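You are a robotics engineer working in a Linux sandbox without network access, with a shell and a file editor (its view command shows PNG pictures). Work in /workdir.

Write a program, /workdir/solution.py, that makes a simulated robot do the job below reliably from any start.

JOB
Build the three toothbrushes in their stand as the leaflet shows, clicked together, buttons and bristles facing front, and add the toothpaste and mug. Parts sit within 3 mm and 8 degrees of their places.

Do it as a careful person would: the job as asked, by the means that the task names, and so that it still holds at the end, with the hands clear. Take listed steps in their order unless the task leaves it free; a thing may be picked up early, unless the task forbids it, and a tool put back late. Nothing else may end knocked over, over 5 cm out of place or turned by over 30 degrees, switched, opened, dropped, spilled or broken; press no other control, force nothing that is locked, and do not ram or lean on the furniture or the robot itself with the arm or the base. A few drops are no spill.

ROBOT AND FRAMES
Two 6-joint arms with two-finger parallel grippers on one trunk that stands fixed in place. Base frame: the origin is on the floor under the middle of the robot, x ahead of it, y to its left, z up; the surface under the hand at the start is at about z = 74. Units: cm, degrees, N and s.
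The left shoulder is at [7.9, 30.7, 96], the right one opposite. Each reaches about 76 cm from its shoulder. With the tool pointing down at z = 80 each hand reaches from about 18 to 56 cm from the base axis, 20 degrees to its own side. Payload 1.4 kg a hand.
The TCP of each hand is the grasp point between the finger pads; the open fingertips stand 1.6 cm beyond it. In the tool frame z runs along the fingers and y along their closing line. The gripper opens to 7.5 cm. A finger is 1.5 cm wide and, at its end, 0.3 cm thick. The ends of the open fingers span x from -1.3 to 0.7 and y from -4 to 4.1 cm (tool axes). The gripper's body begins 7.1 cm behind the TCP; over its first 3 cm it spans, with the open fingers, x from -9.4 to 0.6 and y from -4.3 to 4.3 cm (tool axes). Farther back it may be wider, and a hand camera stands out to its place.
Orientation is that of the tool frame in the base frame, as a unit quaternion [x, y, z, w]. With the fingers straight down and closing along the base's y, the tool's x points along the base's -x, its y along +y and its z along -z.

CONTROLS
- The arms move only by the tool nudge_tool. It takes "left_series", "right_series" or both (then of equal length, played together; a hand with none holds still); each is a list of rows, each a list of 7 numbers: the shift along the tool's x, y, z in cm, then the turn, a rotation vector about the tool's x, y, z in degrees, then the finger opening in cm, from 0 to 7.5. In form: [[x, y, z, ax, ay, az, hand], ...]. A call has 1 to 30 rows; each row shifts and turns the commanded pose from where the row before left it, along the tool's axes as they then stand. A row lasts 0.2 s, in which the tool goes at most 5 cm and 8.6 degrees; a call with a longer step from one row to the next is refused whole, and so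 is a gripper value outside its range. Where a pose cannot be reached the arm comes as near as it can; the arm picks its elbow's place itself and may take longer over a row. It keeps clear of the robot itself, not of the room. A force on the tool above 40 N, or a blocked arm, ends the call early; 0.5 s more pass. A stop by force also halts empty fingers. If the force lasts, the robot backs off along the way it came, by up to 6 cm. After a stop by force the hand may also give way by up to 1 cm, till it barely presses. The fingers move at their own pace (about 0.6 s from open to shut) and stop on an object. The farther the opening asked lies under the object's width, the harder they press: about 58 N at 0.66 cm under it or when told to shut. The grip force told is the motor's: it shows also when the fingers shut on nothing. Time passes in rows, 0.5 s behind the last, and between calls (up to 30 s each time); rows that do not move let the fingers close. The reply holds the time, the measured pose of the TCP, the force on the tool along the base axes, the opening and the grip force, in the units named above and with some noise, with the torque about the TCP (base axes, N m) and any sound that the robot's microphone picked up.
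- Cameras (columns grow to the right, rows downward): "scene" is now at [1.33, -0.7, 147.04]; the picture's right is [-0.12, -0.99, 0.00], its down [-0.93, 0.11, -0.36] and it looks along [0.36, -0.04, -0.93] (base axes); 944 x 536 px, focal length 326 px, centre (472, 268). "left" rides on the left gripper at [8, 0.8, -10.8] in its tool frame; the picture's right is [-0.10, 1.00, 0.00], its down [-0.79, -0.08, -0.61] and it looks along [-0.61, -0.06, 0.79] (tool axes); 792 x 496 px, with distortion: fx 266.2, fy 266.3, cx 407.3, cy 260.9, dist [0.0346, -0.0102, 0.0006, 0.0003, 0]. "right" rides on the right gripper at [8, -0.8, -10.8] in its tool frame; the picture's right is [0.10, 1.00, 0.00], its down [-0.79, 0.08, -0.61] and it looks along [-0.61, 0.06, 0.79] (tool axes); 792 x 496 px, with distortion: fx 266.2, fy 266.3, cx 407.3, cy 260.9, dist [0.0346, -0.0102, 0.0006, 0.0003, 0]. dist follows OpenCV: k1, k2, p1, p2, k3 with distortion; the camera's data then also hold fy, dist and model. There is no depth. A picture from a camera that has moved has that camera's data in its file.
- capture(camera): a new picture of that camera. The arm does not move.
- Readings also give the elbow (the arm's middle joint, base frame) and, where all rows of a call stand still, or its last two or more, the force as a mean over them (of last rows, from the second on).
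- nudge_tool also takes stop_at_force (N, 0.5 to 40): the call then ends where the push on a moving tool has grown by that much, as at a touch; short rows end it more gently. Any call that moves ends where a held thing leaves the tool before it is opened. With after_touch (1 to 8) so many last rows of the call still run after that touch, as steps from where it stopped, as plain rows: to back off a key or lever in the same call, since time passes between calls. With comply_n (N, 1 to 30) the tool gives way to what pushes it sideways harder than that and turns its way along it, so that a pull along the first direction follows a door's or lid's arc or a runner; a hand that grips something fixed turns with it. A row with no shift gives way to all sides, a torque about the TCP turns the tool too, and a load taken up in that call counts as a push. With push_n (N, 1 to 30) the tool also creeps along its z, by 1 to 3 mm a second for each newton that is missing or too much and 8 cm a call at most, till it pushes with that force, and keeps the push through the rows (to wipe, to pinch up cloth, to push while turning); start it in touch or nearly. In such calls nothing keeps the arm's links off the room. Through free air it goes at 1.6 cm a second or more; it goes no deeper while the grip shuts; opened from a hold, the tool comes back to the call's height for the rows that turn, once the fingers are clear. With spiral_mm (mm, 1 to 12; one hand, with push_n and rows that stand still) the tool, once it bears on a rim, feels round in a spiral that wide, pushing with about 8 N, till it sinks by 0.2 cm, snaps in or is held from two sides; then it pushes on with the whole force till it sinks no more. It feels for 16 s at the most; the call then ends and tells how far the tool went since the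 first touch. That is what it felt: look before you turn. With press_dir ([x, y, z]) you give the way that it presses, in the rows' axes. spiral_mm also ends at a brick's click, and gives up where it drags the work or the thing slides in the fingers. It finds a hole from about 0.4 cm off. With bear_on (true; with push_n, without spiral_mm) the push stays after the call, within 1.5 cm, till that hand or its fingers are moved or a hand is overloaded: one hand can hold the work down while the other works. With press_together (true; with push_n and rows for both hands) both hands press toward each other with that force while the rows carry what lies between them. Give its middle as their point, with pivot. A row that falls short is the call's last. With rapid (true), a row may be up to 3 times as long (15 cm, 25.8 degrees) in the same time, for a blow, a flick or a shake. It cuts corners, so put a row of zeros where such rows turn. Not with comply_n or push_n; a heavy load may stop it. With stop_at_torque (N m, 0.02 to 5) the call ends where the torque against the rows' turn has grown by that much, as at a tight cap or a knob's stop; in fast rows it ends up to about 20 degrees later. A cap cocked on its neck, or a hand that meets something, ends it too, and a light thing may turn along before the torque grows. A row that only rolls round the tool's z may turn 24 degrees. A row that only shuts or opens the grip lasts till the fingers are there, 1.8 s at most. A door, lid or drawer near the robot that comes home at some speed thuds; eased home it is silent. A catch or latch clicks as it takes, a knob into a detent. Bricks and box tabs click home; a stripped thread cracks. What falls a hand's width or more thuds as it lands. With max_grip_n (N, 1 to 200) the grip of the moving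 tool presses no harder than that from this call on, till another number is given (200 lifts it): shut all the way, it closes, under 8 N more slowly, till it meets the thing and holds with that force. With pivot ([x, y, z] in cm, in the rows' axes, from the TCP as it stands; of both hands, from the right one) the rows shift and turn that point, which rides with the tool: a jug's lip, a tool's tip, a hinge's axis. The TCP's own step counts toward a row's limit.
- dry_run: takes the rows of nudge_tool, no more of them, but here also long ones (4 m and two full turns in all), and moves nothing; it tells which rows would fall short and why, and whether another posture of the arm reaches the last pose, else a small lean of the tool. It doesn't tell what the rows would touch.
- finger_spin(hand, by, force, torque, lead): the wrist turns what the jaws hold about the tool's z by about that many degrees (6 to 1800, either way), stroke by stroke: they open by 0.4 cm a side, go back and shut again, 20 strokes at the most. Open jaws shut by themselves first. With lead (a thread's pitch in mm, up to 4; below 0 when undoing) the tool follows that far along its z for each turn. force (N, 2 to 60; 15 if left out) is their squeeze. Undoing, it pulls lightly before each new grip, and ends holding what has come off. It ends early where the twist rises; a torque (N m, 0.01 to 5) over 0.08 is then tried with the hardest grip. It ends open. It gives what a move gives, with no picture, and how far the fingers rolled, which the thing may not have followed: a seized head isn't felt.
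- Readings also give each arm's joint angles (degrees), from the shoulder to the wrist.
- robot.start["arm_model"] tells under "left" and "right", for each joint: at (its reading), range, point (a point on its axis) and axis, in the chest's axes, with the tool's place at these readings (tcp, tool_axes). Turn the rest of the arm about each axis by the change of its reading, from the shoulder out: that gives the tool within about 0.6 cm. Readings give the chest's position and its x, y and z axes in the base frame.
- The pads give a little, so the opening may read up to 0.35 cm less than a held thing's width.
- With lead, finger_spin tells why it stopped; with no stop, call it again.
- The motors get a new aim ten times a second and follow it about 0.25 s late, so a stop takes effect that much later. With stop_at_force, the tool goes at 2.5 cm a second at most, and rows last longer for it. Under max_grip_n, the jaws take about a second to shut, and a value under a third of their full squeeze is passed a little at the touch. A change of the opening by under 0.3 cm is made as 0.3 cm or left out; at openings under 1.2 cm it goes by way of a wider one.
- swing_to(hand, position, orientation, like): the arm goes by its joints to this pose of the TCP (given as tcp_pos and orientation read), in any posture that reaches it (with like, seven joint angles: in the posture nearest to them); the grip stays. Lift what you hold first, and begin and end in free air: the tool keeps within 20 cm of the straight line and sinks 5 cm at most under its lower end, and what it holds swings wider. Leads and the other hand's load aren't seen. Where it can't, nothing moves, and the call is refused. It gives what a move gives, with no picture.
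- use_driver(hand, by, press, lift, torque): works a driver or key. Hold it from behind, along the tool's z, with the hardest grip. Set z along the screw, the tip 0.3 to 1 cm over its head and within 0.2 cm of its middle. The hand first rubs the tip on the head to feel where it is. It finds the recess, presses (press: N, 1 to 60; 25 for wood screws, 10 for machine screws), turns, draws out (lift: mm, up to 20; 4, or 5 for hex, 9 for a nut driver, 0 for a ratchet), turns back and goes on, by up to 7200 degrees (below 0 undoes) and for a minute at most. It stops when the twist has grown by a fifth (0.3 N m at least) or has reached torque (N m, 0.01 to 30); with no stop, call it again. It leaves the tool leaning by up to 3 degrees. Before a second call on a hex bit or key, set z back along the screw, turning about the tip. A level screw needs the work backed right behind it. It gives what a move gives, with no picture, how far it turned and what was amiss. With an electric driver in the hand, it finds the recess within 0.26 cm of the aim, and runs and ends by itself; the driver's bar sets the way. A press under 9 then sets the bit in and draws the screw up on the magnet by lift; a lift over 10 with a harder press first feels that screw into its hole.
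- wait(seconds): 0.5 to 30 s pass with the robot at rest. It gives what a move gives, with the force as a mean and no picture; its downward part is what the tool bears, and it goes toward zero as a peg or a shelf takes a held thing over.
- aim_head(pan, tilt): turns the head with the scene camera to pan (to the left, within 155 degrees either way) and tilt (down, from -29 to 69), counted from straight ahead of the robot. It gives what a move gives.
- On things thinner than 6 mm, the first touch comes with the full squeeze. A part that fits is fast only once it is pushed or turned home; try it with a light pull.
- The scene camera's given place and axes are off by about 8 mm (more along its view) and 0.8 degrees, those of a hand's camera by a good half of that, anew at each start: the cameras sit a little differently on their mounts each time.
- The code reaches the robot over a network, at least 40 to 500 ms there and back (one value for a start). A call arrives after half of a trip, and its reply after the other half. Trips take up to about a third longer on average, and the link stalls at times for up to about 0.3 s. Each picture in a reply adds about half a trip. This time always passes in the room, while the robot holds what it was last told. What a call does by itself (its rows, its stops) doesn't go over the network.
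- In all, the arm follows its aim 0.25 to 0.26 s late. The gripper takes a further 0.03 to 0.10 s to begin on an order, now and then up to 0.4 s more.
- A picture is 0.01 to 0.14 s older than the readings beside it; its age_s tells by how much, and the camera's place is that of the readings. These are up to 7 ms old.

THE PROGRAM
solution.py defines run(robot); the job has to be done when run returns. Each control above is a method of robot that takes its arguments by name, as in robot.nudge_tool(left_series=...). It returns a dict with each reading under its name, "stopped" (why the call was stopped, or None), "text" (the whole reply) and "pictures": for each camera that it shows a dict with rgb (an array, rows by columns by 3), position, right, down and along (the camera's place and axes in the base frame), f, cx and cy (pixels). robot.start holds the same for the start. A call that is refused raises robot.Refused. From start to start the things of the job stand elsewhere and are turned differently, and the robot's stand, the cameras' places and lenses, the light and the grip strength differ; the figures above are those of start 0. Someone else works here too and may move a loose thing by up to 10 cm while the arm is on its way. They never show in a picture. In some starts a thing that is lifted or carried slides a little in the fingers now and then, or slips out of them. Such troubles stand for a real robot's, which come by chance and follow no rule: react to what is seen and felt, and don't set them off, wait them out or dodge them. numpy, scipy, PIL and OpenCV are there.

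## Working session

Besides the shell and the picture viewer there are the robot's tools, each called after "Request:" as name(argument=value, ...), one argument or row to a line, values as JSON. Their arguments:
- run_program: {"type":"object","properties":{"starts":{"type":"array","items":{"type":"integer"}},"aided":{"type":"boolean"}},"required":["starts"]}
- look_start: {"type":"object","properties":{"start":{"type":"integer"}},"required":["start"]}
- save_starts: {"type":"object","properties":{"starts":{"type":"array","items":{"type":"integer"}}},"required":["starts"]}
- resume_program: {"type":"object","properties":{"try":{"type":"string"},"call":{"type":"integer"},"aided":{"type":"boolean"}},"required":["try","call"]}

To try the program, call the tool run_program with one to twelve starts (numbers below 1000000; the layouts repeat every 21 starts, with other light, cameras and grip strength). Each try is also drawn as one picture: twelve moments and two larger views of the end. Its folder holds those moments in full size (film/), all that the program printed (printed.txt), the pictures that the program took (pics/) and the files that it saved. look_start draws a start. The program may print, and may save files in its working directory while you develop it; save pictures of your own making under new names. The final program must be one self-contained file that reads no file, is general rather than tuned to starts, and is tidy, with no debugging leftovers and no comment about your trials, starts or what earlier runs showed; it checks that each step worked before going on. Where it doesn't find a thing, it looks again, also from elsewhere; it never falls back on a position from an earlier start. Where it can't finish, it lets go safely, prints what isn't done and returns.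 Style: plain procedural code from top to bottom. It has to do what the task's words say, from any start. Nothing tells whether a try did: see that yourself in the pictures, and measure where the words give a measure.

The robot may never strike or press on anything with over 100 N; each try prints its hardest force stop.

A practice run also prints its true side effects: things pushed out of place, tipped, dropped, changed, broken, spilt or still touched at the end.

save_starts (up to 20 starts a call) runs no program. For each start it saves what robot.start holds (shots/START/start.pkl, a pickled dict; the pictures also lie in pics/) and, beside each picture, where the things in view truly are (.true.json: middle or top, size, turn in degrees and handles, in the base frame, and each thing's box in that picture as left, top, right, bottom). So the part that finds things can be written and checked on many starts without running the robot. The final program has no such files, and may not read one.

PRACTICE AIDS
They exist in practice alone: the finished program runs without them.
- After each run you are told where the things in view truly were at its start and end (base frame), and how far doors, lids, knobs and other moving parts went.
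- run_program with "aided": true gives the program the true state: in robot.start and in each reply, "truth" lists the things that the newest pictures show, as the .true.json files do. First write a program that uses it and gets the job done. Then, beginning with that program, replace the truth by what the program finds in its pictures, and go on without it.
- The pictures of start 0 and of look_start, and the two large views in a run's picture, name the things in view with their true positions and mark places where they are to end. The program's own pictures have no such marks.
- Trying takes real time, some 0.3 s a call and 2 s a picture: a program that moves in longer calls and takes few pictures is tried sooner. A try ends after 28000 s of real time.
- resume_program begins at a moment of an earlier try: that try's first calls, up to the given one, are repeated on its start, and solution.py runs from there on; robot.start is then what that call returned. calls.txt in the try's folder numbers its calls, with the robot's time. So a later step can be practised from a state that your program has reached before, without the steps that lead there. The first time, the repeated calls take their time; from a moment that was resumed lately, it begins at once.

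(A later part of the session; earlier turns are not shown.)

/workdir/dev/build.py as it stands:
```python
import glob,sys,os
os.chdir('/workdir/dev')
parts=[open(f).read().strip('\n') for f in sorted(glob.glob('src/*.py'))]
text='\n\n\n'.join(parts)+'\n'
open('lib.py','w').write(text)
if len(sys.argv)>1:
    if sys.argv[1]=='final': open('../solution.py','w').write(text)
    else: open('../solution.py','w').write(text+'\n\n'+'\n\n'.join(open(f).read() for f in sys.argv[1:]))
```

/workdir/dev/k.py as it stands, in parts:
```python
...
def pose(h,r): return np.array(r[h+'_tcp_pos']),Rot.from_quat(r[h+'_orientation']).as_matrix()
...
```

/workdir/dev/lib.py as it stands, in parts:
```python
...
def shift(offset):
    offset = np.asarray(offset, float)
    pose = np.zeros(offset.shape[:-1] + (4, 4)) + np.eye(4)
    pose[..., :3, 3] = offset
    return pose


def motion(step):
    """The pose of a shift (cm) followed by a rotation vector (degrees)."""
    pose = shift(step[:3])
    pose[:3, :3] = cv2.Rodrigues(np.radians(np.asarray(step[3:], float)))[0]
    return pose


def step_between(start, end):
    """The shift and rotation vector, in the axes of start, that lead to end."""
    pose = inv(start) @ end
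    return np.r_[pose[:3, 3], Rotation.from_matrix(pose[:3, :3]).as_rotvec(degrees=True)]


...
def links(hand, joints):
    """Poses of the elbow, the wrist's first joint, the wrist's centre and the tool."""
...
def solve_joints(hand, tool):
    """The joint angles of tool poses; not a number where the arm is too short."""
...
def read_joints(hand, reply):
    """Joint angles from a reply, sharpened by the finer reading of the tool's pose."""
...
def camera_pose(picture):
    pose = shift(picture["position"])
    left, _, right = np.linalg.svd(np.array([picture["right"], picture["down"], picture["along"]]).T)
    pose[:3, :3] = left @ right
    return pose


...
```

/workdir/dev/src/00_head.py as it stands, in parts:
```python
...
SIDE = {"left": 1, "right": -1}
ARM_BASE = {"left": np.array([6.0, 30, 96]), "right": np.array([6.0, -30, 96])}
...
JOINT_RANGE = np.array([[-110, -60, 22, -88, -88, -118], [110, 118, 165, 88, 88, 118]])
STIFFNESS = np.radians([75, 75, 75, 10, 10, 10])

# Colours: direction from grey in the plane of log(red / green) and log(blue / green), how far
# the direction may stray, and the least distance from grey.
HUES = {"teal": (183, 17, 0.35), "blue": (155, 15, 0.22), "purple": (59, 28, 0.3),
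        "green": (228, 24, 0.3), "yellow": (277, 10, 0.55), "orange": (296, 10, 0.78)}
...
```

View /workdir/dev/a.png

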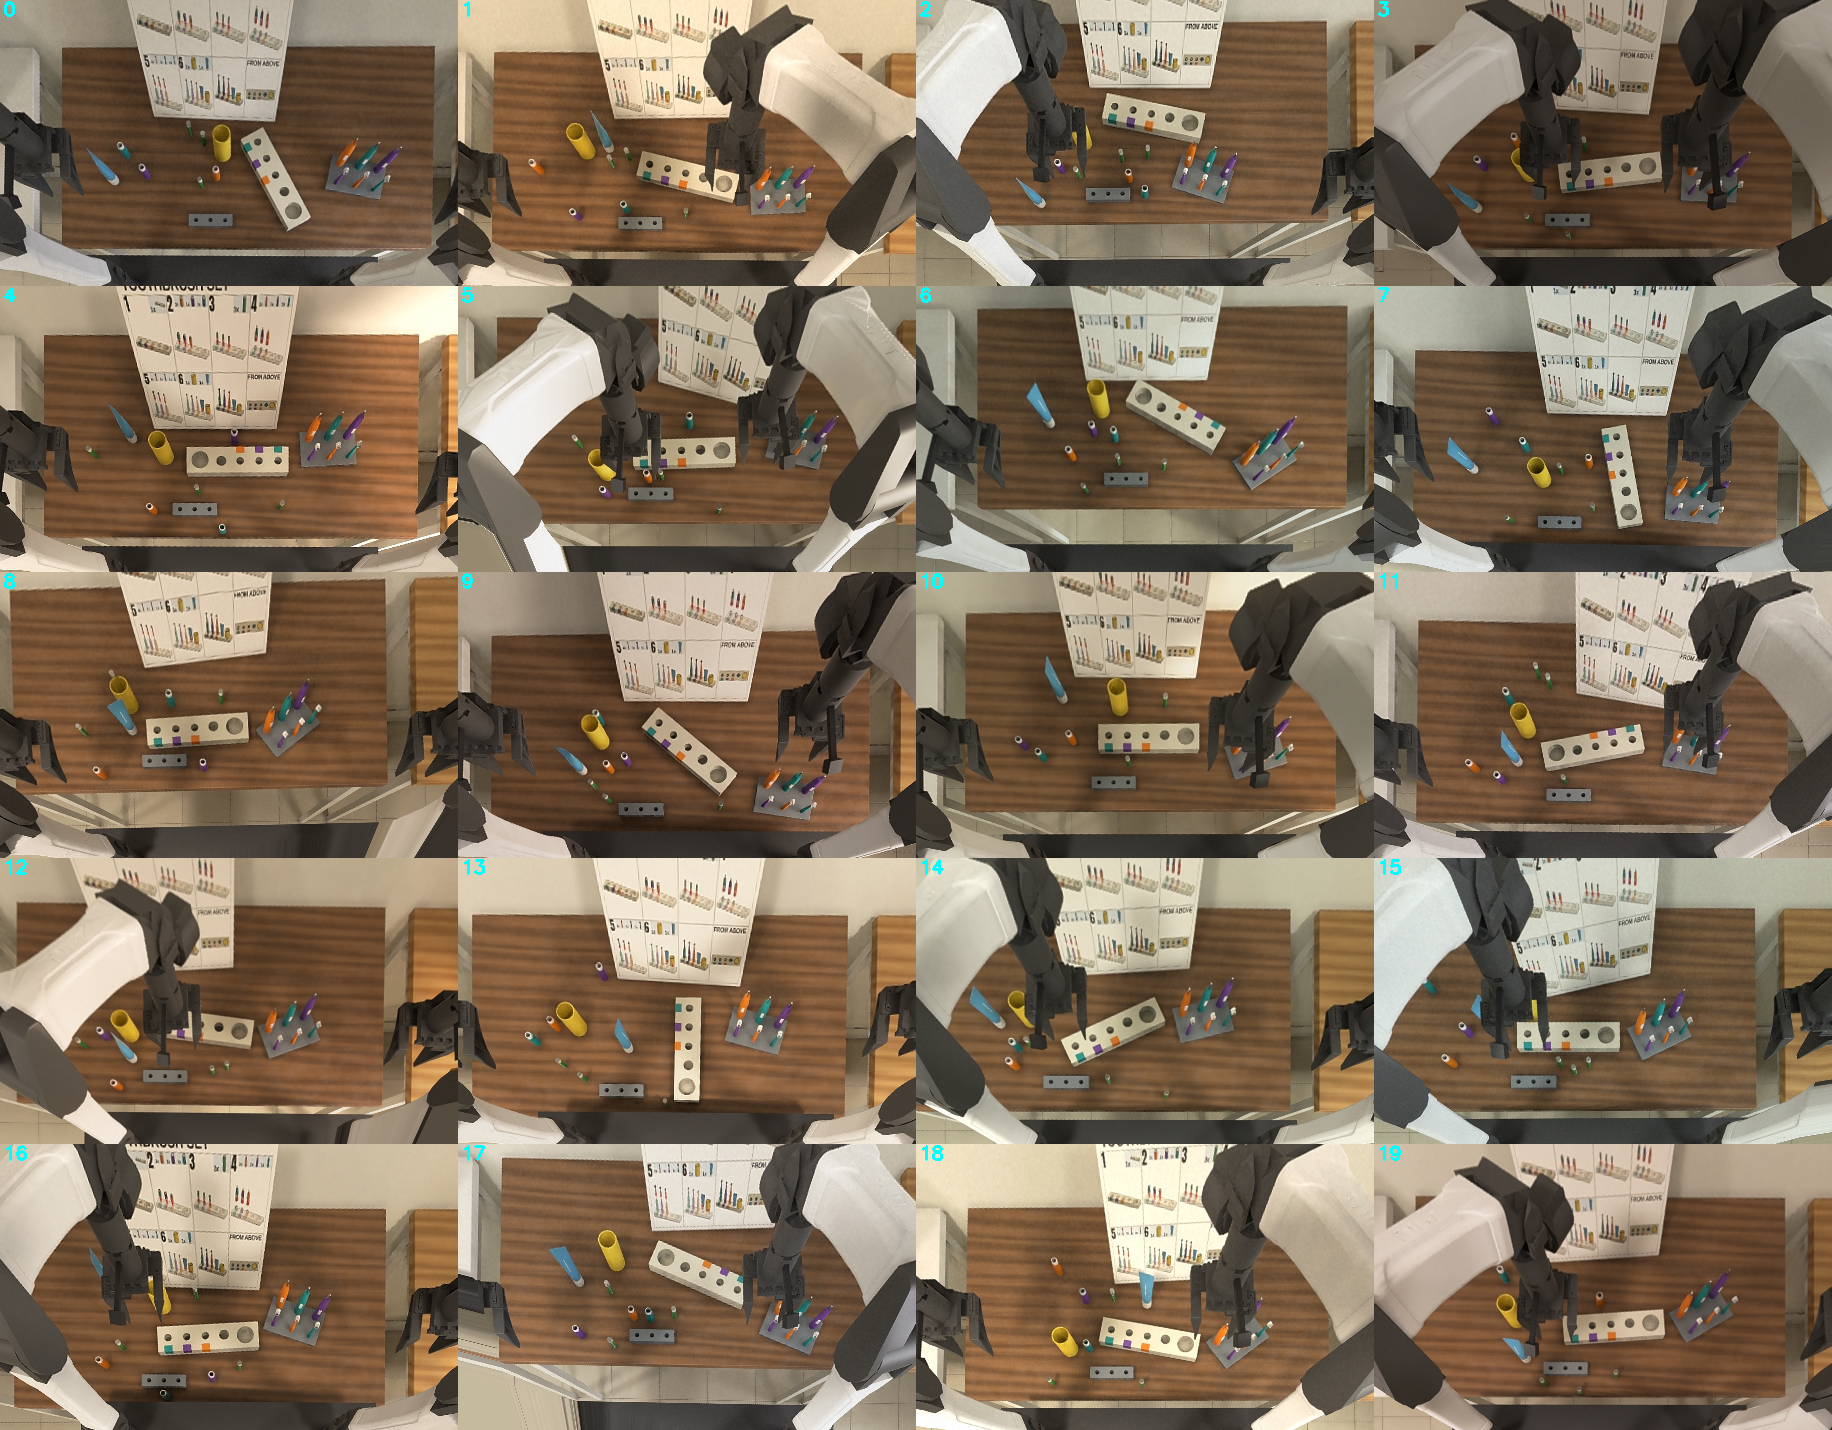

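```bash
cd /workdir/dev; cat > src/40_arm.py <<'EOF'
# ---------------------------------------------------------------- driving an arm

def new_arm(robot, hand):
    """An arm's state. Its model holds the errors of its six joints, its base and its tool."""
    joints = read_joints(hand, robot.start)
    mount = inv(links(hand, joints)[3]) @ camera_pose(robot.start["pictures"][hand])
    return dict(robot=robot, hand=hand, joints=joints, aim=joints, opening=7.5, width=7.5, load=None,
                told_mount=mount, mount=mount, wood=None, sights=[], model=np.zeros(18),
                doubt=np.diag(MODEL_SPREAD ** 2))


def base_error(arm, model):
    return shift(ARM_BASE[arm["hand"]]) @ motion(model[6:12]) @ shift(-ARM_BASE[arm["hand"]])


def tool_at(arm, joints=None, model=None):
    """Where the tool truly is at these joint readings."""
    joints, model = arm["joints"] if joints is None else joints, arm["model"] if model is None else model
    return base_error(arm, model) @ links(arm["hand"], joints + model[:6])[3] @ motion(model[12:])


def joints_for(arm, tool):
    """The joint readings at which the tool truly has this pose."""
    model = arm["model"]
    return solve_joints(arm["hand"], inv(base_error(arm, model)) @ tool @ inv(motion(model[12:]))) - model[:6]


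def play(arm, aims, opening=None, **options):
    """Commands a row for each set of joint angles and takes in the readings that follow."""
    hand = arm["hand"]
    arm["opening"] = arm["opening"] if opening is None else float(opening)
    poses = links(hand, [arm["aim"], *aims])[3]
    rows = [[*step_between(start, end).tolist(), arm["opening"]] for start, end in zip(poses, poses[1:])]
    text = ""
    for first in range(0, len(rows), 30):
        reply = arm["robot"].nudge_tool(**{hand + "_series": rows[first:first + 30]}, **options)
        text += reply["text"]
        if reply["stopped"]:
            break
    joints = read_joints(hand, reply)
    arm.update(joints=joints, aim=joints if reply["stopped"] else aims[-1], width=reply[hand + "_grip_width"])
    return dict(reply, text=text)


def fill_in(hand, corners, stride):
    """Joint angles along straight lines through the corners, starting and stopping gently."""
    fine = np.concatenate([np.linspace(start, end, 20, endpoint=False) for start, end in zip(corners, corners[1:])]
                          + [[corners[-1]]])
    poses = links(hand, fine)[3]
    turns = Rotation.from_matrix(np.swapaxes(poses[:-1, :3, :3], 1, 2) @ poses[1:, :3, :3]).magnitude()
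    lengths = np.maximum(norm(np.diff(poses[:, :3, 3], axis=0), axis=1), np.degrees(turns) / 1.7)
    marks = np.r_[0, np.cumsum(lengths + 1e-9)]
    count = int(marks[-1] / stride) + 4
    paces = np.minimum(np.minimum(np.arange(count) + 0.7, np.arange(count)[::-1] + 0.5), 2.5)
    stops = marks[-1] * np.cumsum(paces) / paces.sum()
    return np.stack([np.interp(stops, marks, column) for column in fine.T], -1)


def glide(arm, corners, stride=4.0, opening=None, settle=False):
    """Moves through joint readings. Settling shakes the joints' friction out at the end."""
    lag = arm["aim"] - arm["joints"]
    aims = fill_in(arm["hand"], np.array([arm["joints"], *corners]) + lag, stride)
    if settle:
        fading = np.linspace(3, 0, 9) * (-1) ** np.arange(9)
        aims = np.r_[aims, aims[-1] + fading[:, None] * FRICTION]
    return play(arm, aims, opening)


def set_fingers(arm, opening, force=200):
    return play(arm, [arm["aim"]] * 3, opening, max_grip_n=force)
EOF
python3 - <<'EOF'
s=open('src/00_head.py').read()
s=s.replace('''STIFFNESS = np.radians([75, 75, 75, 10, 10, 10])
''','''STIFFNESS = np.radians([75, 75, 75, 10, 10, 10])
FRICTION = np.array([0.15, 0.35, -0.3, 0.2, 0.2, 0.2])
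MODEL_SPREAD = np.repeat([3.5, 3.5, 1.0, 1.0, 0.5, 0.5], 3)
PARKED = {"left": np.array([60.0, 0, 95, 80, 0, 0]), "right": np.array([-60.0, 0, 95, 80, 0, 0])}
''')
open('src/00_head.py','w').write(s)
EOF
cat > e1.py <<'EOF'
def run(robot):
    import pickle
    arms={h:new_arm(robot,h) for h in SIDE}
    for h in SIDE: glide(arms[h],[PARKED[h]])
    robot.aim_head(pan=0,tilt=55)
    r=robot.capture(camera='scene')
    pickle.dump(dict(pic=r['pictures']['scene'],truth=r['truth']),open('scene.pkl','wb'))
EOF
python3 build.py e1.py
```

```text
(no output)
```

Request:
run_program(
  starts=[21,22,23,24,25,26,27,28,29,30,31],
  aided=true,
)

```text
start 21: the program ran to its end; ended at 8 s after 4 calls; force stops 0; side effects: none; picture: runs/010_start21/film.png
truly, at the start (base frame, cm): toothbrush stand middle [44.7, -14.9, 75.4], turned -151.0 degrees; battery sleeve middle [54.1, 36.6, 76.4], turned 113.0 degrees; toothbrush battery middle [58.0, 9.4, 76.5], turned 178.0 degrees; battery sleeve middle [47.0, 29.5, 76.4], turned 59.0 degrees; toothbrush battery middle [61.4, 14.2, 76.5], turned -67.0 degrees; battery sleeve middle [46.4, 5.1, 76.4], turned -149.0 degrees; toothbrush battery middle [43.2, 10.4, 76.5], turned 29.0 degrees; toothpaste tube middle [45.3, 41.0, 80.3], turned 30.0 degrees; tooth mug middle [54.7, 3.1, 78.2], turned -157.0 degrees; motor unit middle [49.9, -43.6, 80.0], turned -101.0 degrees; brush head middle [41.6, -48.7, 78.5], turned -101.0 degrees; motor unit middle [48.7, -50.0, 80.0], turned -101.0 degrees; brush head middle [44.1, -35.9, 78.5], turned -101.0 degrees; motor unit middle [51.1, -37.2, 80.0], turned -101.0 degrees; brush head middle [42.9, -42.3, 78.5], turned -101.0 degrees; peg board middle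 [46.5, -43.0, 75.3], turned -101.0 degrees
truly, at the end (base frame, cm): toothbrush stand middle [44.7, -14.9, 75.4], turned -151.0 degrees; battery sleeve middle [54.1, 36.6, 76.4], turned 113.0 degrees; toothbrush battery middle [58.0, 9.4, 76.5], turned 178.0 degrees; battery sleeve middle [47.0, 29.5, 76.4], turned 59.0 degrees; toothbrush battery middle [61.4, 14.2, 76.5], turned -67.0 degrees; battery sleeve middle [46.4, 5.1, 76.4], turned -149.0 degrees; toothbrush battery middle [43.2, 10.4, 76.5], turned 29.0 degrees; toothpaste tube middle [45.3, 41.0, 80.3], turned 30.0 degrees; tooth mug middle [54.7, 3.1, 78.2], turned -157.0 degrees; motor unit middle [49.9, -43.6, 80.0], turned -101.0 degrees; brush head middle [41.6, -48.7, 78.5], turned -101.0 degrees; motor unit middle [48.7, -50.0, 80.0], turned -101.0 degrees; brush head middle [44.1, -35.9, 78.5], turned -101.0 degrees; motor unit middle [51.1, -37.2, 80.0], turned -101.0 degrees; brush head middle [42.9, -42.3, 78.5], turned -101.0 degrees; peg board middle [46.5, -43.0, 75.3], turned -101.0 degrees

start 22: the program ran to its end; ended at 8 s after 4 calls; force stops 0; side effects: none; picture: runs/010_start22/film.png
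truly, at the start (base frame, cm): toothbrush stand middle [47.0, 0.7, 75.4], turned -103.0 degrees; battery sleeve middle [36.1, 22.1, 76.4], turned -6.0 degrees; toothbrush battery middle [34.2, 1.4, 76.5], turned -105.0 degrees; battery sleeve middle [33.5, 38.8, 76.4], turned 37.0 degrees; toothbrush battery middle [51.6, 26.9, 76.5], turned -78.0 degrees; battery sleeve middle [49.7, 52.5, 76.4], turned -126.0 degrees; toothbrush battery middle [54.0, 21.3, 76.5], turned 13.0 degrees; toothpaste tube middle [57.8, 28.4, 80.3], turned -147.0 degrees; tooth mug middle [56.6, 36.2, 78.2], turned 174.0 degrees; motor unit middle [44.5, -30.3, 80.0], turned -87.0 degrees; brush head middle [37.7, -37.2, 78.5], turned -87.0 degrees; motor unit middle [44.9, -36.8, 80.0], turned -87.0 degrees; brush head middle [37.0, -24.2, 78.5], turned -87.0 degrees; motor unit middle [44.2, -23.8, 80.0], turned -87.0 degrees; brush head middle [37.4, -30.7, 78.5], turned -87.0 degrees; peg board middle [41.1, -30.5, 75.3], turned -87.0 degrees
truly, at the end (base frame, cm): toothbrush stand middle [47.0, 0.7, 75.4], turned -103.0 degrees; battery sleeve middle [36.1, 22.1, 76.4], turned -6.0 degrees; toothbrush battery middle [34.2, 1.4, 76.5], turned -105.0 degrees; battery sleeve middle [33.5, 38.8, 76.4], turned 37.0 degrees; toothbrush battery middle [51.6, 26.9, 76.5], turned -78.0 degrees; battery sleeve middle [49.7, 52.5, 76.4], turned -126.0 degrees; toothbrush battery middle [54.0, 21.3, 76.5], turned 13.0 degrees; toothpaste tube middle [57.8, 28.4, 80.3], turned -147.0 degrees; tooth mug middle [56.6, 36.2, 78.2], turned 174.0 degrees; motor unit middle [44.5, -30.3, 80.0], turned -87.0 degrees; brush head middle [37.7, -37.2, 78.5], turned -87.0 degrees; motor unit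 middle [44.9, -36.8, 80.0], turned -87.0 degrees; brush head middle [37.0, -24.2, 78.5], turned -87.0 degrees; motor unit middle [44.2, -23.8, 80.0], turned -87.0 degrees; brush head middle [37.4, -30.7, 78.5], turned -87.0 degrees; peg board middle [41.1, -30.5, 75.3], turned -87.0 degrees

start 23: the program ran to its end; ended at 8 s after 4 calls; force stops 0; side effects: none; picture: runs/010_start23/film.png
truly, at the start (base frame, cm): toothbrush stand middle [66.7, -3.9, 75.4], turned -102.0 degrees; battery sleeve middle [41.2, -0.6, 76.4], turned 58.0 degrees; toothbrush battery middle [54.6, -1.7, 76.5], turned 159.0 degrees; battery sleeve middle [50.0, 28.1, 76.4], turned -124.0 degrees; toothbrush battery middle [47.8, 22.1, 76.5], turned 39.0 degrees; battery sleeve middle [46.6, 4.8, 76.4], turned 142.0 degrees; toothbrush battery middle [53.3, 7.2, 76.5], turned -148.0 degrees; toothpaste tube middle [38.7, 35.7, 80.3], turned -140.0 degrees; tooth mug middle [59.6, 20.5, 78.2], turned -93.0 degrees; motor unit middle [49.7, -21.8, 80.0], turned -108.0 degrees; brush head middle [40.9, -25.8, 78.5], turned -108.0 degrees; motor unit middle [47.7, -28.0, 80.0], turned -108.0 degrees; brush head middle [44.9, -13.4, 78.5], turned -108.0 degrees; motor unit middle [51.8, -15.7, 80.0], turned -108.0 degrees; brush head middle [42.9, -19.6, 78.5], turned -108.0 degrees; peg board middle [46.4, -20.8, 75.3], turned -108.0 degrees
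truly, at the end (base frame, cm): toothbrush stand middle [66.7, -3.9, 75.4], turned -102.0 degrees; battery sleeve middle [41.2, -0.6, 76.4], turned 58.0 degrees; toothbrush battery middle [54.6, -1.7, 76.5], turned 159.0 degrees; battery sleeve middle [50.0, 28.1, 76.4], turned -124.0 degrees; toothbrush battery middle [47.8, 22.1, 76.5], turned 39.0 degrees; battery sleeve middle [46.6, 4.8, 76.4], turned 142.0 degrees; toothbrush battery middle [53.3, 7.2, 76.5], turned -148.0 degrees; toothpaste tube middle [38.7, 35.7, 80.3], turned -140.0 degrees; tooth mug middle [59.6, 20.5, 78.2], turned -93.0 degrees; motor unit middle [49.7, -21.8, 80.0], turned -108.0 degrees; brush head middle [40.9, -25.8, 78.5], turned -108.0 degrees; motor unit middle [47.7, -28.0, 80.0], turned -108.0 degrees; brush head middle [44.9, -13.4, 78.5], turned -108.0 degrees; motor unit middle [51.8, -15.7, 80.0], turned -108.0 degrees; brush head middle [42.9, -19.6, 78.5], turned -108.0 degrees

start 24: the program ran to its end; ended at 8 s after 4 calls; force stops 0; side effects: none; picture: runs/010_start24/film.png
truly, at the start (base frame, cm): toothbrush stand middle [46.8, -2.4, 75.4], turned -83.0 degrees; battery sleeve middle [61.3, 13.0, 76.4], turned 161.0 degrees; toothbrush battery middle [25.5, 11.6, 76.5], turned -44.0 degrees; battery sleeve middle [49.6, 40.8, 76.4], turned 60.0 degrees; toothbrush battery middle [31.3, 24.9, 76.5], turned 168.0 degrees; battery sleeve middle [56.8, 28.7, 76.4], turned 133.0 degrees; toothbrush battery middle [55.8, 6.1, 76.5], turned 105.0 degrees; toothpaste tube middle [35.7, 43.3, 80.3], turned -147.0 degrees; tooth mug middle [47.3, 25.1, 78.2], turned 7.0 degrees; motor unit middle [47.0, -36.3, 80.0], turned -92.0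 degrees; brush head middle [39.6, -42.5, 78.5], turned -92.0 degrees; motor unit middle [46.8, -42.8, 80.0], turned -92.0 degrees; brush head middle [40.1, -29.5, 78.5], turned -92.0 degrees; motor unit middle [47.3, -29.8, 80.0], turned -92.0 degrees; brush head middle [39.8, -36.0, 78.5], turned -92.0 degrees; peg board middle [43.5, -36.2, 75.3], turned -92.0 degrees
truly, at the end (base frame, cm): toothbrush stand middle [46.8, -2.4, 75.4], turned -83.0 degrees; battery sleeve middle [61.3, 13.0, 76.4], turned 161.0 degrees; toothbrush battery middle [25.5, 11.6, 76.5], turned -44.0 degrees; battery sleeve middle [49.6, 40.8, 76.4], turned 60.0 degrees; toothbrush battery middle [31.3, 24.9, 76.5], turned 168.0 degrees; battery sleeve middle [56.8, 28.7, 76.4], turned 133.0 degrees; toothbrush battery middle [55.8, 6.1, 76.5], turned 105.0 degrees; toothpaste tube middle [35.7, 43.3, 80.3], turned -147.0 degrees; tooth mug middle [47.3, 25.1, 78.2], turned 7.0 degrees; motor unit middle [47.0, -36.3, 80.0], turned -92.0 degrees; brush head middle [39.6, -42.5, 78.5], turned -92.0 degrees; motor unit middle [46.8, -42.8, 80.0], turned -92.0 degrees; brush head middle [40.1, -29.5, 78.5], turned -92.0 degrees; motor unit middle [47.3, -29.8, 80.0], turned -92.0 degrees; brush head middle [39.8, -36.0, 78.5], turned -92.0 degrees; peg board middle [43.5, -36.2, 75.3], turned -92.0 degrees

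start 25: the program ran to its end; ended at 7 s after 4 calls; force stops 0; side effects: none; picture: runs/010_start25/film.png
truly, at the start (base frame, cm): toothbrush stand middle [47.1, -2.4, 75.4], turned 90.0 degrees; battery sleeve middle [24.1, 2.5, 76.4], turned 127.0 degrees; toothbrush battery middle [49.6, 46.2, 76.5], turned 149.0 degrees; battery sleeve middle [55.0, -1.4, 76.4], turned -4.0 degrees; toothbrush battery middle [32.1, -17.0, 76.5], turned 63.0 degrees; battery sleeve middle [30.9, 26.3, 76.4], turned -86.0 degrees; toothbrush battery middle [37.2, 10.9, 76.5], turned 168.0 degrees; toothpaste tube middle [55.9, 33.8, 80.3], turned 47.0 degrees; tooth mug middle [49.6, 22.4, 78.2], turned 54.0 degrees; motor unit middle [55.9, -33.2, 80.0], turned -87.0 degrees; brush head middle [49.1, -40.1, 78.5], turned -87.0 degrees; motor unit middle [56.3, -39.7, 80.0], turned -87.0 degrees; brush head middle [48.3, -27.1, 78.5], turned -87.0 degrees; motor unit middle [55.5, -26.7, 80.0], turned -87.0 degrees; brush head middle [48.7, -33.6, 78.5], turned -87.0 degrees; cell block middle [31.0, 12.0, 74.9], turned -90.0 degrees
truly, at the end (base frame, cm): toothbrush stand middle [47.1, -2.4, 75.4], turned 90.0 degrees; battery sleeve middle [24.1, 2.5, 76.4], turned 127.0 degrees; toothbrush battery middle [49.6, 46.2, 76.5], turned 149.0 degrees; battery sleeve middle [55.0, -1.4, 76.4], turned -4.0 degrees; toothbrush battery middle [32.1, -17.0, 76.5], turned 63.0 degrees; battery sleeve middle [30.9, 26.3, 76.4], turned -86.0 degrees; toothbrush battery middle [37.2, 10.9, 76.5], turned 168.0 degrees; toothpaste tube middle [55.9, 33.8, 80.3], turned 47.0 degrees; tooth mug middle [49.6, 22.4, 78.2], turned 54.0 degrees; motor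 unit middle [55.9, -33.2, 80.0], turned -87.0 degrees; brush head middle [49.1, -40.1, 78.5], turned -87.0 degrees; motor unit middle [56.3, -39.7, 80.0], turned -87.0 degrees; brush head middle [48.3, -27.1, 78.5], turned -87.0 degrees; motor unit middle [55.5, -26.7, 80.0], turned -87.0 degrees; brush head middle [48.7, -33.6, 78.5], turned -87.0 degrees

start 26: the program ran to its end; ended at 8 s after 4 calls; force stops 0; side effects: none; picture: runs/010_start26/film.png
truly, at the start (base frame, cm): toothbrush stand middle [49.5, 0.7, 75.4], turned -88.0 degrees; battery sleeve middle [60.0, -1.1, 76.4], turned -179.0 degrees; toothbrush battery middle [30.5, -10.9, 76.5], turned 177.0 degrees; battery sleeve middle [36.1, 27.2, 76.4], turned 102.0 degrees; toothbrush battery middle [41.9, 8.4, 76.5], turned 19.0 degrees; battery sleeve middle [41.5, 12.9, 76.4], turned 28.0 degrees; toothbrush battery middle [52.8, 36.1, 76.5], turned 44.0 degrees; toothpaste tube middle [70.9, 22.1, 80.3], turned -45.0 degrees; tooth mug middle [43.7, 27.0, 78.2], turned 41.0 degrees; motor unit middle [56.3, -38.4, 80.0], turned -103.0 degrees; brush head middle [47.8, -43.1, 78.5], turned -103.0 degrees; motor unit middle [54.8, -44.7, 80.0], turned -103.0 degrees; brush head middle [50.7, -30.4, 78.5], turned -103.0 degrees; motor unit middle [57.8, -32.1, 80.0], turned -103.0 degrees; brush head middle [49.3, -36.8, 78.5], turned -103.0 degrees; cell block middle [36.0, 12.0, 74.9], turned -90.0 degrees
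truly, at the end (base frame, cm): toothbrush stand middle [49.5, 0.7, 75.4], turned -88.0 degrees; battery sleeve middle [60.0, -1.1, 76.4], turned -179.0 degrees; toothbrush battery middle [30.5, -10.9, 76.5], turned 177.0 degrees; battery sleeve middle [36.1, 27.2, 76.4], turned 102.0 degrees; toothbrush battery middle [41.9, 8.4, 76.5], turned 19.0 degrees; battery sleeve middle [41.5, 12.9, 76.4], turned 28.0 degrees; toothbrush battery middle [52.8, 36.1, 76.5], turned 44.0 degrees; toothpaste tube middle [70.9, 22.1, 80.3], turned -45.0 degrees; tooth mug middle [43.7, 27.0, 78.2], turned 41.0 degrees; motor unit middle [56.3, -38.4, 80.0], turned -103.0 degrees; brush head middle [47.8, -43.1, 78.5], turned -103.0 degrees; motor unit middle [54.8, -44.7, 80.0], turned -103.0 degrees; brush head middle [50.7, -30.4, 78.5], turned -103.0 degrees; motor unit middle [57.8, -32.1, 80.0], turned -103.0 degrees; brush head middle [49.3, -36.8, 78.5], turned -103.0 degrees

start 27: the program ran to its end; ended at 9 s after 4 calls; force stops 0; side effects: none; picture: runs/010_start27/film.png
truly, at the start (base frame, cm): toothbrush stand middle [62.1, -9.8, 75.4], turned 61.0 degrees; battery sleeve middle [55.7, 11.0, 76.4], turned -35.0 degrees; toothbrush battery middle [47.0, 9.7, 76.5], turned -86.0 degrees; battery sleeve middle [57.5, 18.3, 76.4], turned 62.0 degrees; toothbrush battery middle [37.3, 21.1, 76.5], turned 78.0 degrees; battery sleeve middle [49.2, 25.9, 76.4], turned -33.0 degrees; toothbrush battery middle [45.3, -5.9, 76.5], turned 178.0 degrees; toothpaste tube middle [61.3, 33.9, 80.3], turned -32.0 degrees; tooth mug middle [65.8, 15.8, 78.2], turned -50.0 degrees; motor unit middle [50.7, -38.9, 80.0], turned -56.0 degrees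; brush head middle [48.4, -48.4, 78.5], turned -56.0 degrees; motor unit middle [54.4, -44.3, 80.0], turned -56.0 degrees; brush head middle [41.1, -37.6, 78.5], turned -56.0 degrees; motor unit middle [47.1, -33.6, 80.0], turned -56.0 degrees; brush head middle [44.8, -43.0, 78.5], turned -56.0 degrees; peg board middle [47.8, -40.9, 75.3], turned -56.0 degrees
truly, at the end (base frame, cm): toothbrush stand middle [62.1, -9.8, 75.4], turned 61.0 degrees; battery sleeve middle [55.7, 11.0, 76.4], turned -35.0 degrees; toothbrush battery middle [47.0, 9.7, 76.5], turned -86.0 degrees; battery sleeve middle [57.5, 18.3, 76.4], turned 62.0 degrees; toothbrush battery middle [37.3, 21.1, 76.5], turned 78.0 degrees; battery sleeve middle [49.2, 25.9, 76.4], turned -33.0 degrees; toothbrush battery middle [45.3, -5.9, 76.5], turned 178.0 degrees; toothpaste tube middle [61.3, 33.9, 80.3], turned -32.0 degrees; tooth mug middle [65.8, 15.8, 78.2], turned -50.0 degrees; motor unit middle [50.7, -38.9, 80.0], turned -56.0 degrees; brush head middle [48.4, -48.4, 78.5], turned -56.0 degrees; motor unit middle [54.4, -44.3, 80.0], turned -56.0 degrees; brush head middle [41.1, -37.6, 78.5], turned -56.0 degrees; motor unit middle [47.1, -33.6, 80.0], turned -56.0 degrees; brush head middle [44.8, -43.0, 78.5], turned -56.0 degrees; peg board middle [47.8, -40.9, 75.3], turned -56.0 degrees

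start 28: the program ran to its end; ended at 8 s after 4 calls; force stops 0; side effects: none; picture: runs/010_start28/film.png
truly, at the start (base frame, cm): toothbrush stand middle [41.8, -4.5, 75.4], turned -169.0 degrees; battery sleeve middle [52.2, 29.3, 76.4], turned 141.0 degrees; toothbrush battery middle [44.2, 16.9, 76.5], turned -174.0 degrees; battery sleeve middle [61.9, 40.7, 76.4], turned 46.0 degrees; toothbrush battery middle [26.5, 34.2, 76.5], turned 42.0 degrees; battery sleeve middle [46.9, 7.1, 76.4], turned -151.0 degrees; toothbrush battery middle [31.1, 5.5, 76.5], turned -48.0 degrees; toothpaste tube middle [44.8, 48.1, 80.3], turned -6.0 degrees; tooth mug middle [41.4, 23.3, 78.2], turned -11.0 degrees; motor unit middle [36.8, -29.9, 80.0], turned -94.0 degrees; brush head middle [29.1, -35.9, 78.5], turned -94.0 degrees; motor unit middle [36.3, -36.4, 80.0], turned -94.0 degrees; brush head middle [30.1, -22.9, 78.5], turned -94.0 degrees; motor unit middle [37.3, -23.4, 80.0], turned -94.0 degrees; brush head middle [29.6, -29.4, 78.5], turned -94.0 degrees; cell block middle [26.0, 17.0, 74.9], turned -90.0 degrees
truly, at the end (base frame, cm): toothbrush stand middle [41.8, -4.5, 75.4], turned -169.0 degrees; battery sleeve middle [52.2, 29.3, 76.4], turned 141.0 degrees; toothbrush battery middle [44.2, 16.9, 76.5], turned -174.0 degrees; battery sleeve middle [61.9, 40.7, 76.4], turned 46.0 degrees; toothbrush battery middle [26.5, 34.2, 76.5], turned 42.0 degrees; battery sleeve middle [46.9, 7.1, 76.4], turned -151.0 degrees; toothbrush battery middle [31.1, 5.5, 76.5], turned -48.0 degrees; toothpaste tube middle [44.8, 48.1, 80.3], turned -6.0 degrees; tooth mug middle [41.4, 23.3, 78.2], turned -11.0 degrees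; motor unit middle [36.8, -29.9, 80.0], turned -94.0 degrees; brush head middle [29.1, -35.9, 78.5], turned -94.0 degrees; motor unit middle [36.3, -36.4, 80.0], turned -94.0 degrees; brush head middle [30.1, -22.9, 78.5], turned -94.0 degrees; motor unit middle [37.3, -23.4, 80.0], turned -94.0 degrees; brush head middle [29.6, -29.4, 78.5], turned -94.0 degrees; peg board middle [33.3, -29.7, 75.3], turned -94.0 degrees

start 29: the program ran to its end; ended at 7 s after 4 calls; force stops 0; side effects: none; picture: runs/010_start29/film.png
truly, at the start (base frame, cm): toothbrush stand middle [50.8, 10.4, 75.4], turned -88.0 degrees; battery sleeve middle [61.4, 19.3, 76.4], turned 151.0 degrees; toothbrush battery middle [51.4, 49.3, 76.5], turned -96.0 degrees; battery sleeve middle [38.8, 8.6, 76.4], turned 1.0 degrees; toothbrush battery middle [68.4, 37.8, 76.5], turned 136.0 degrees; battery sleeve middle [37.1, 43.6, 76.4], turned -119.0 degrees; toothbrush battery middle [61.3, 2.2, 76.5], turned -12.0 degrees; toothpaste tube middle [52.5, 33.2, 80.3], turned -63.0 degrees; tooth mug middle [60.9, 33.7, 78.2], turned -136.0 degrees; motor unit middle [55.0, -18.4, 80.0], turned -53.0 degrees; brush head middle [53.1, -27.9, 78.5], turned -53.0 degrees; motor unit middle [58.8, -23.6, 80.0], turned -53.0 degrees; brush head middle [45.3, -17.5, 78.5], turned -53.0 degrees; motor unit middle [51.1, -13.2, 80.0], turned -53.0 degrees; brush head middle [49.2, -22.7, 78.5], turned -53.0 degrees; cell block middle [41.0, 22.0, 74.9], turned -90.0 degrees
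truly, at the end (base frame, cm): toothbrush stand middle [50.8, 10.4, 75.4], turned -88.0 degrees; battery sleeve middle [61.4, 19.3, 76.4], turned 151.0 degrees; toothbrush battery middle [51.4, 49.3, 76.5], turned -96.0 degrees; battery sleeve middle [38.8, 8.6, 76.4], turned 1.0 degrees; toothbrush battery middle [68.4, 37.8, 76.5], turned 136.0 degrees; battery sleeve middle [37.1, 43.6, 76.4], turned -119.0 degrees; toothbrush battery middle [61.3, 2.2, 76.5], turned -12.0 degrees; toothpaste tube middle [52.5, 33.2, 80.3], turned -63.0 degrees; tooth mug middle [60.9, 33.7, 78.2], turned -136.0 degrees; motor unit middle [55.0, -18.4, 80.0], turned -53.0 degrees; brush head middle [53.1, -27.9, 78.5], turned -53.0 degrees; motor unit middle [58.8, -23.6, 80.0], turned -53.0 degrees; brush head middle [45.3, -17.5, 78.5], turned -53.0 degrees; motor unit middle [51.1, -13.2, 80.0], turned -53.0 degrees; brush head middle [49.2, -22.7, 78.5], turned -53.0 degrees

start 30: the program ran to its end; ended at 9 s after 4 calls; force stops 0; side effects: none; picture: runs/010_start30/film.png
truly, at the start (base frame, cm): toothbrush stand middle [45.1, 0.9, 75.4], turned -130.0 degrees; battery sleeve middle [56.2, 31.2, 76.4], turned -5.0 degrees; toothbrush battery middle [34.0, 32.9, 76.5], turned -90.0 degrees; battery sleeve middle [42.3, 21.9, 76.4], turned -18.0 degrees; toothbrush battery middle [29.3, 28.1, 76.5], turned -125.0 degrees; battery sleeve middle [39.8, 27.7, 76.4], turned 148.0 degrees; toothbrush battery middle [27.0, -9.4, 76.5], turned 161.0 degrees; toothpaste tube middle [39.8, 37.6, 80.3], turned -112.0 degrees; tooth mug middle [49.8, 31.1, 78.2], turned -160.0 degrees; motor unit middle [33.4, -31.6, 80.0], turned -99.0 degrees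; brush head middle [25.3, -36.9, 78.5], turned -99.0 degrees; motor unit middle [32.4, -38.0, 80.0], turned -99.0 degrees; brush head middle [27.3, -24.1, 78.5], turned -99.0 degrees; motor unit middle [34.4, -25.2, 80.0], turned -99.0 degrees; brush head middle [26.3, -30.5, 78.5], turned -99.0 degrees; peg board middle [29.9, -31.1, 75.3], turned -99.0 degrees
truly, at the end (base frame, cm): toothbrush stand middle [45.1, 0.9, 75.4], turned -130.0 degrees; battery sleeve middle [56.2, 31.2, 76.4], turned -5.0 degrees; toothbrush battery middle [34.0, 32.9, 76.5], turned -90.0 degrees; battery sleeve middle [42.3, 21.9, 76.4], turned -18.0 degrees; toothbrush battery middle [29.3, 28.1, 76.5], turned -125.0 degrees; battery sleeve middle [39.8, 27.7, 76.4], turned 148.0 degrees; toothbrush battery middle [27.0, -9.4, 76.5], turned 161.0 degrees; toothpaste tube middle [39.8, 37.6, 80.3], turned -112.0 degrees; tooth mug middle [49.8, 31.1, 78.2], turned -160.0 degrees; motor unit middle [33.4, -31.6, 80.0], turned -99.0 degrees; brush head middle [25.3, -36.9, 78.5], turned -99.0 degrees; motor unit middle [32.4, -38.0, 80.0], turned -99.0 degrees; brush head middle [27.3, -24.1, 78.5], turned -99.0 degrees; motor unit middle [34.4, -25.2, 80.0], turned -99.0 degrees; brush head middle [26.3, -30.5, 78.5], turned -99.0 degrees; peg board middle [29.9, -31.1, 75.3], turned -99.0 degrees

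start 31: the program ran to its end; ended at 7 s after 4 calls; force stops 0; side effects: none; picture: runs/010_start31/film.png
truly, at the start (base frame, cm): toothbrush stand middle [51.0, 0.0, 75.4], turned -90.0 degrees; battery sleeve middle [45.1, 36.6, 76.4], turned -176.0 degrees; toothbrush battery middle [63.3, -5.5, 76.5], turned 88.0 degrees; battery sleeve middle [49.1, 43.2, 76.4], turned -28.0 degrees; toothbrush battery middle [42.8, 6.9, 76.5], turned 102.0 degrees; battery sleeve middle [51.0, 26.5, 76.4], turned -73.0 degrees; toothbrush battery middle [60.4, -22.0, 76.5], turned 151.0 degrees; toothpaste tube middle [66.1, 30.1, 80.3], turned 174.0 degrees; tooth mug middle [62.7, 10.0, 78.2], turned 12.0 degrees; motor unit middle [49.1, -35.8, 80.0], turned -72.0 degrees; brush head middle [44.3, -44.2, 78.5], turned -72.0 degrees; motor unit middle [51.2, -42.0, 80.0], turned -72.0 degrees; brush head middle [40.3, -31.9, 78.5], turned -72.0 degrees; motor unit middle [47.1, -29.7, 80.0], turned -72.0 degrees; brush head middle [42.3, -38.1, 78.5], turned -72.0 degrees; peg board middle [45.8, -36.9, 75.3], turned -72.0 degrees
truly, at the end (base frame, cm): toothbrush stand middle [51.0, 0.0, 75.4], turned -90.0 degrees; battery sleeve middle [45.1, 36.6, 76.4], turned -176.0 degrees; toothbrush battery middle [63.3, -5.5, 76.5], turned 88.0 degrees; battery sleeve middle [49.1, 43.2, 76.4], turned -28.0 degrees; toothbrush battery middle [42.8, 6.9, 76.5], turned 102.0 degrees; battery sleeve middle [51.0, 26.5, 76.4], turned -73.0 degrees; toothbrush battery middle [60.4, -22.0, 76.5], turned 151.0 degrees; toothpaste tube middle [66.1, 30.1, 80.3], turned 174.0 degrees; tooth mug middle [62.7, 10.0, 78.2], turned 12.0 degrees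; motor unit middle [49.1, -35.8, 80.0], turned -72.0 degrees; brush head middle [44.3, -44.2, 78.5], turned -72.0 degrees; motor unit middle [51.2, -42.0, 80.0], turned -72.0 degrees; brush head middle [40.3, -31.9, 78.5], turned -72.0 degrees; motor unit middle [47.1, -29.7, 80.0], turned -72.0 degrees; brush head middle [42.3, -38.1, 78.5], turned -72.0 degrees; peg board middle [45.8, -36.9, 75.3], turned -72.0 degrees
```

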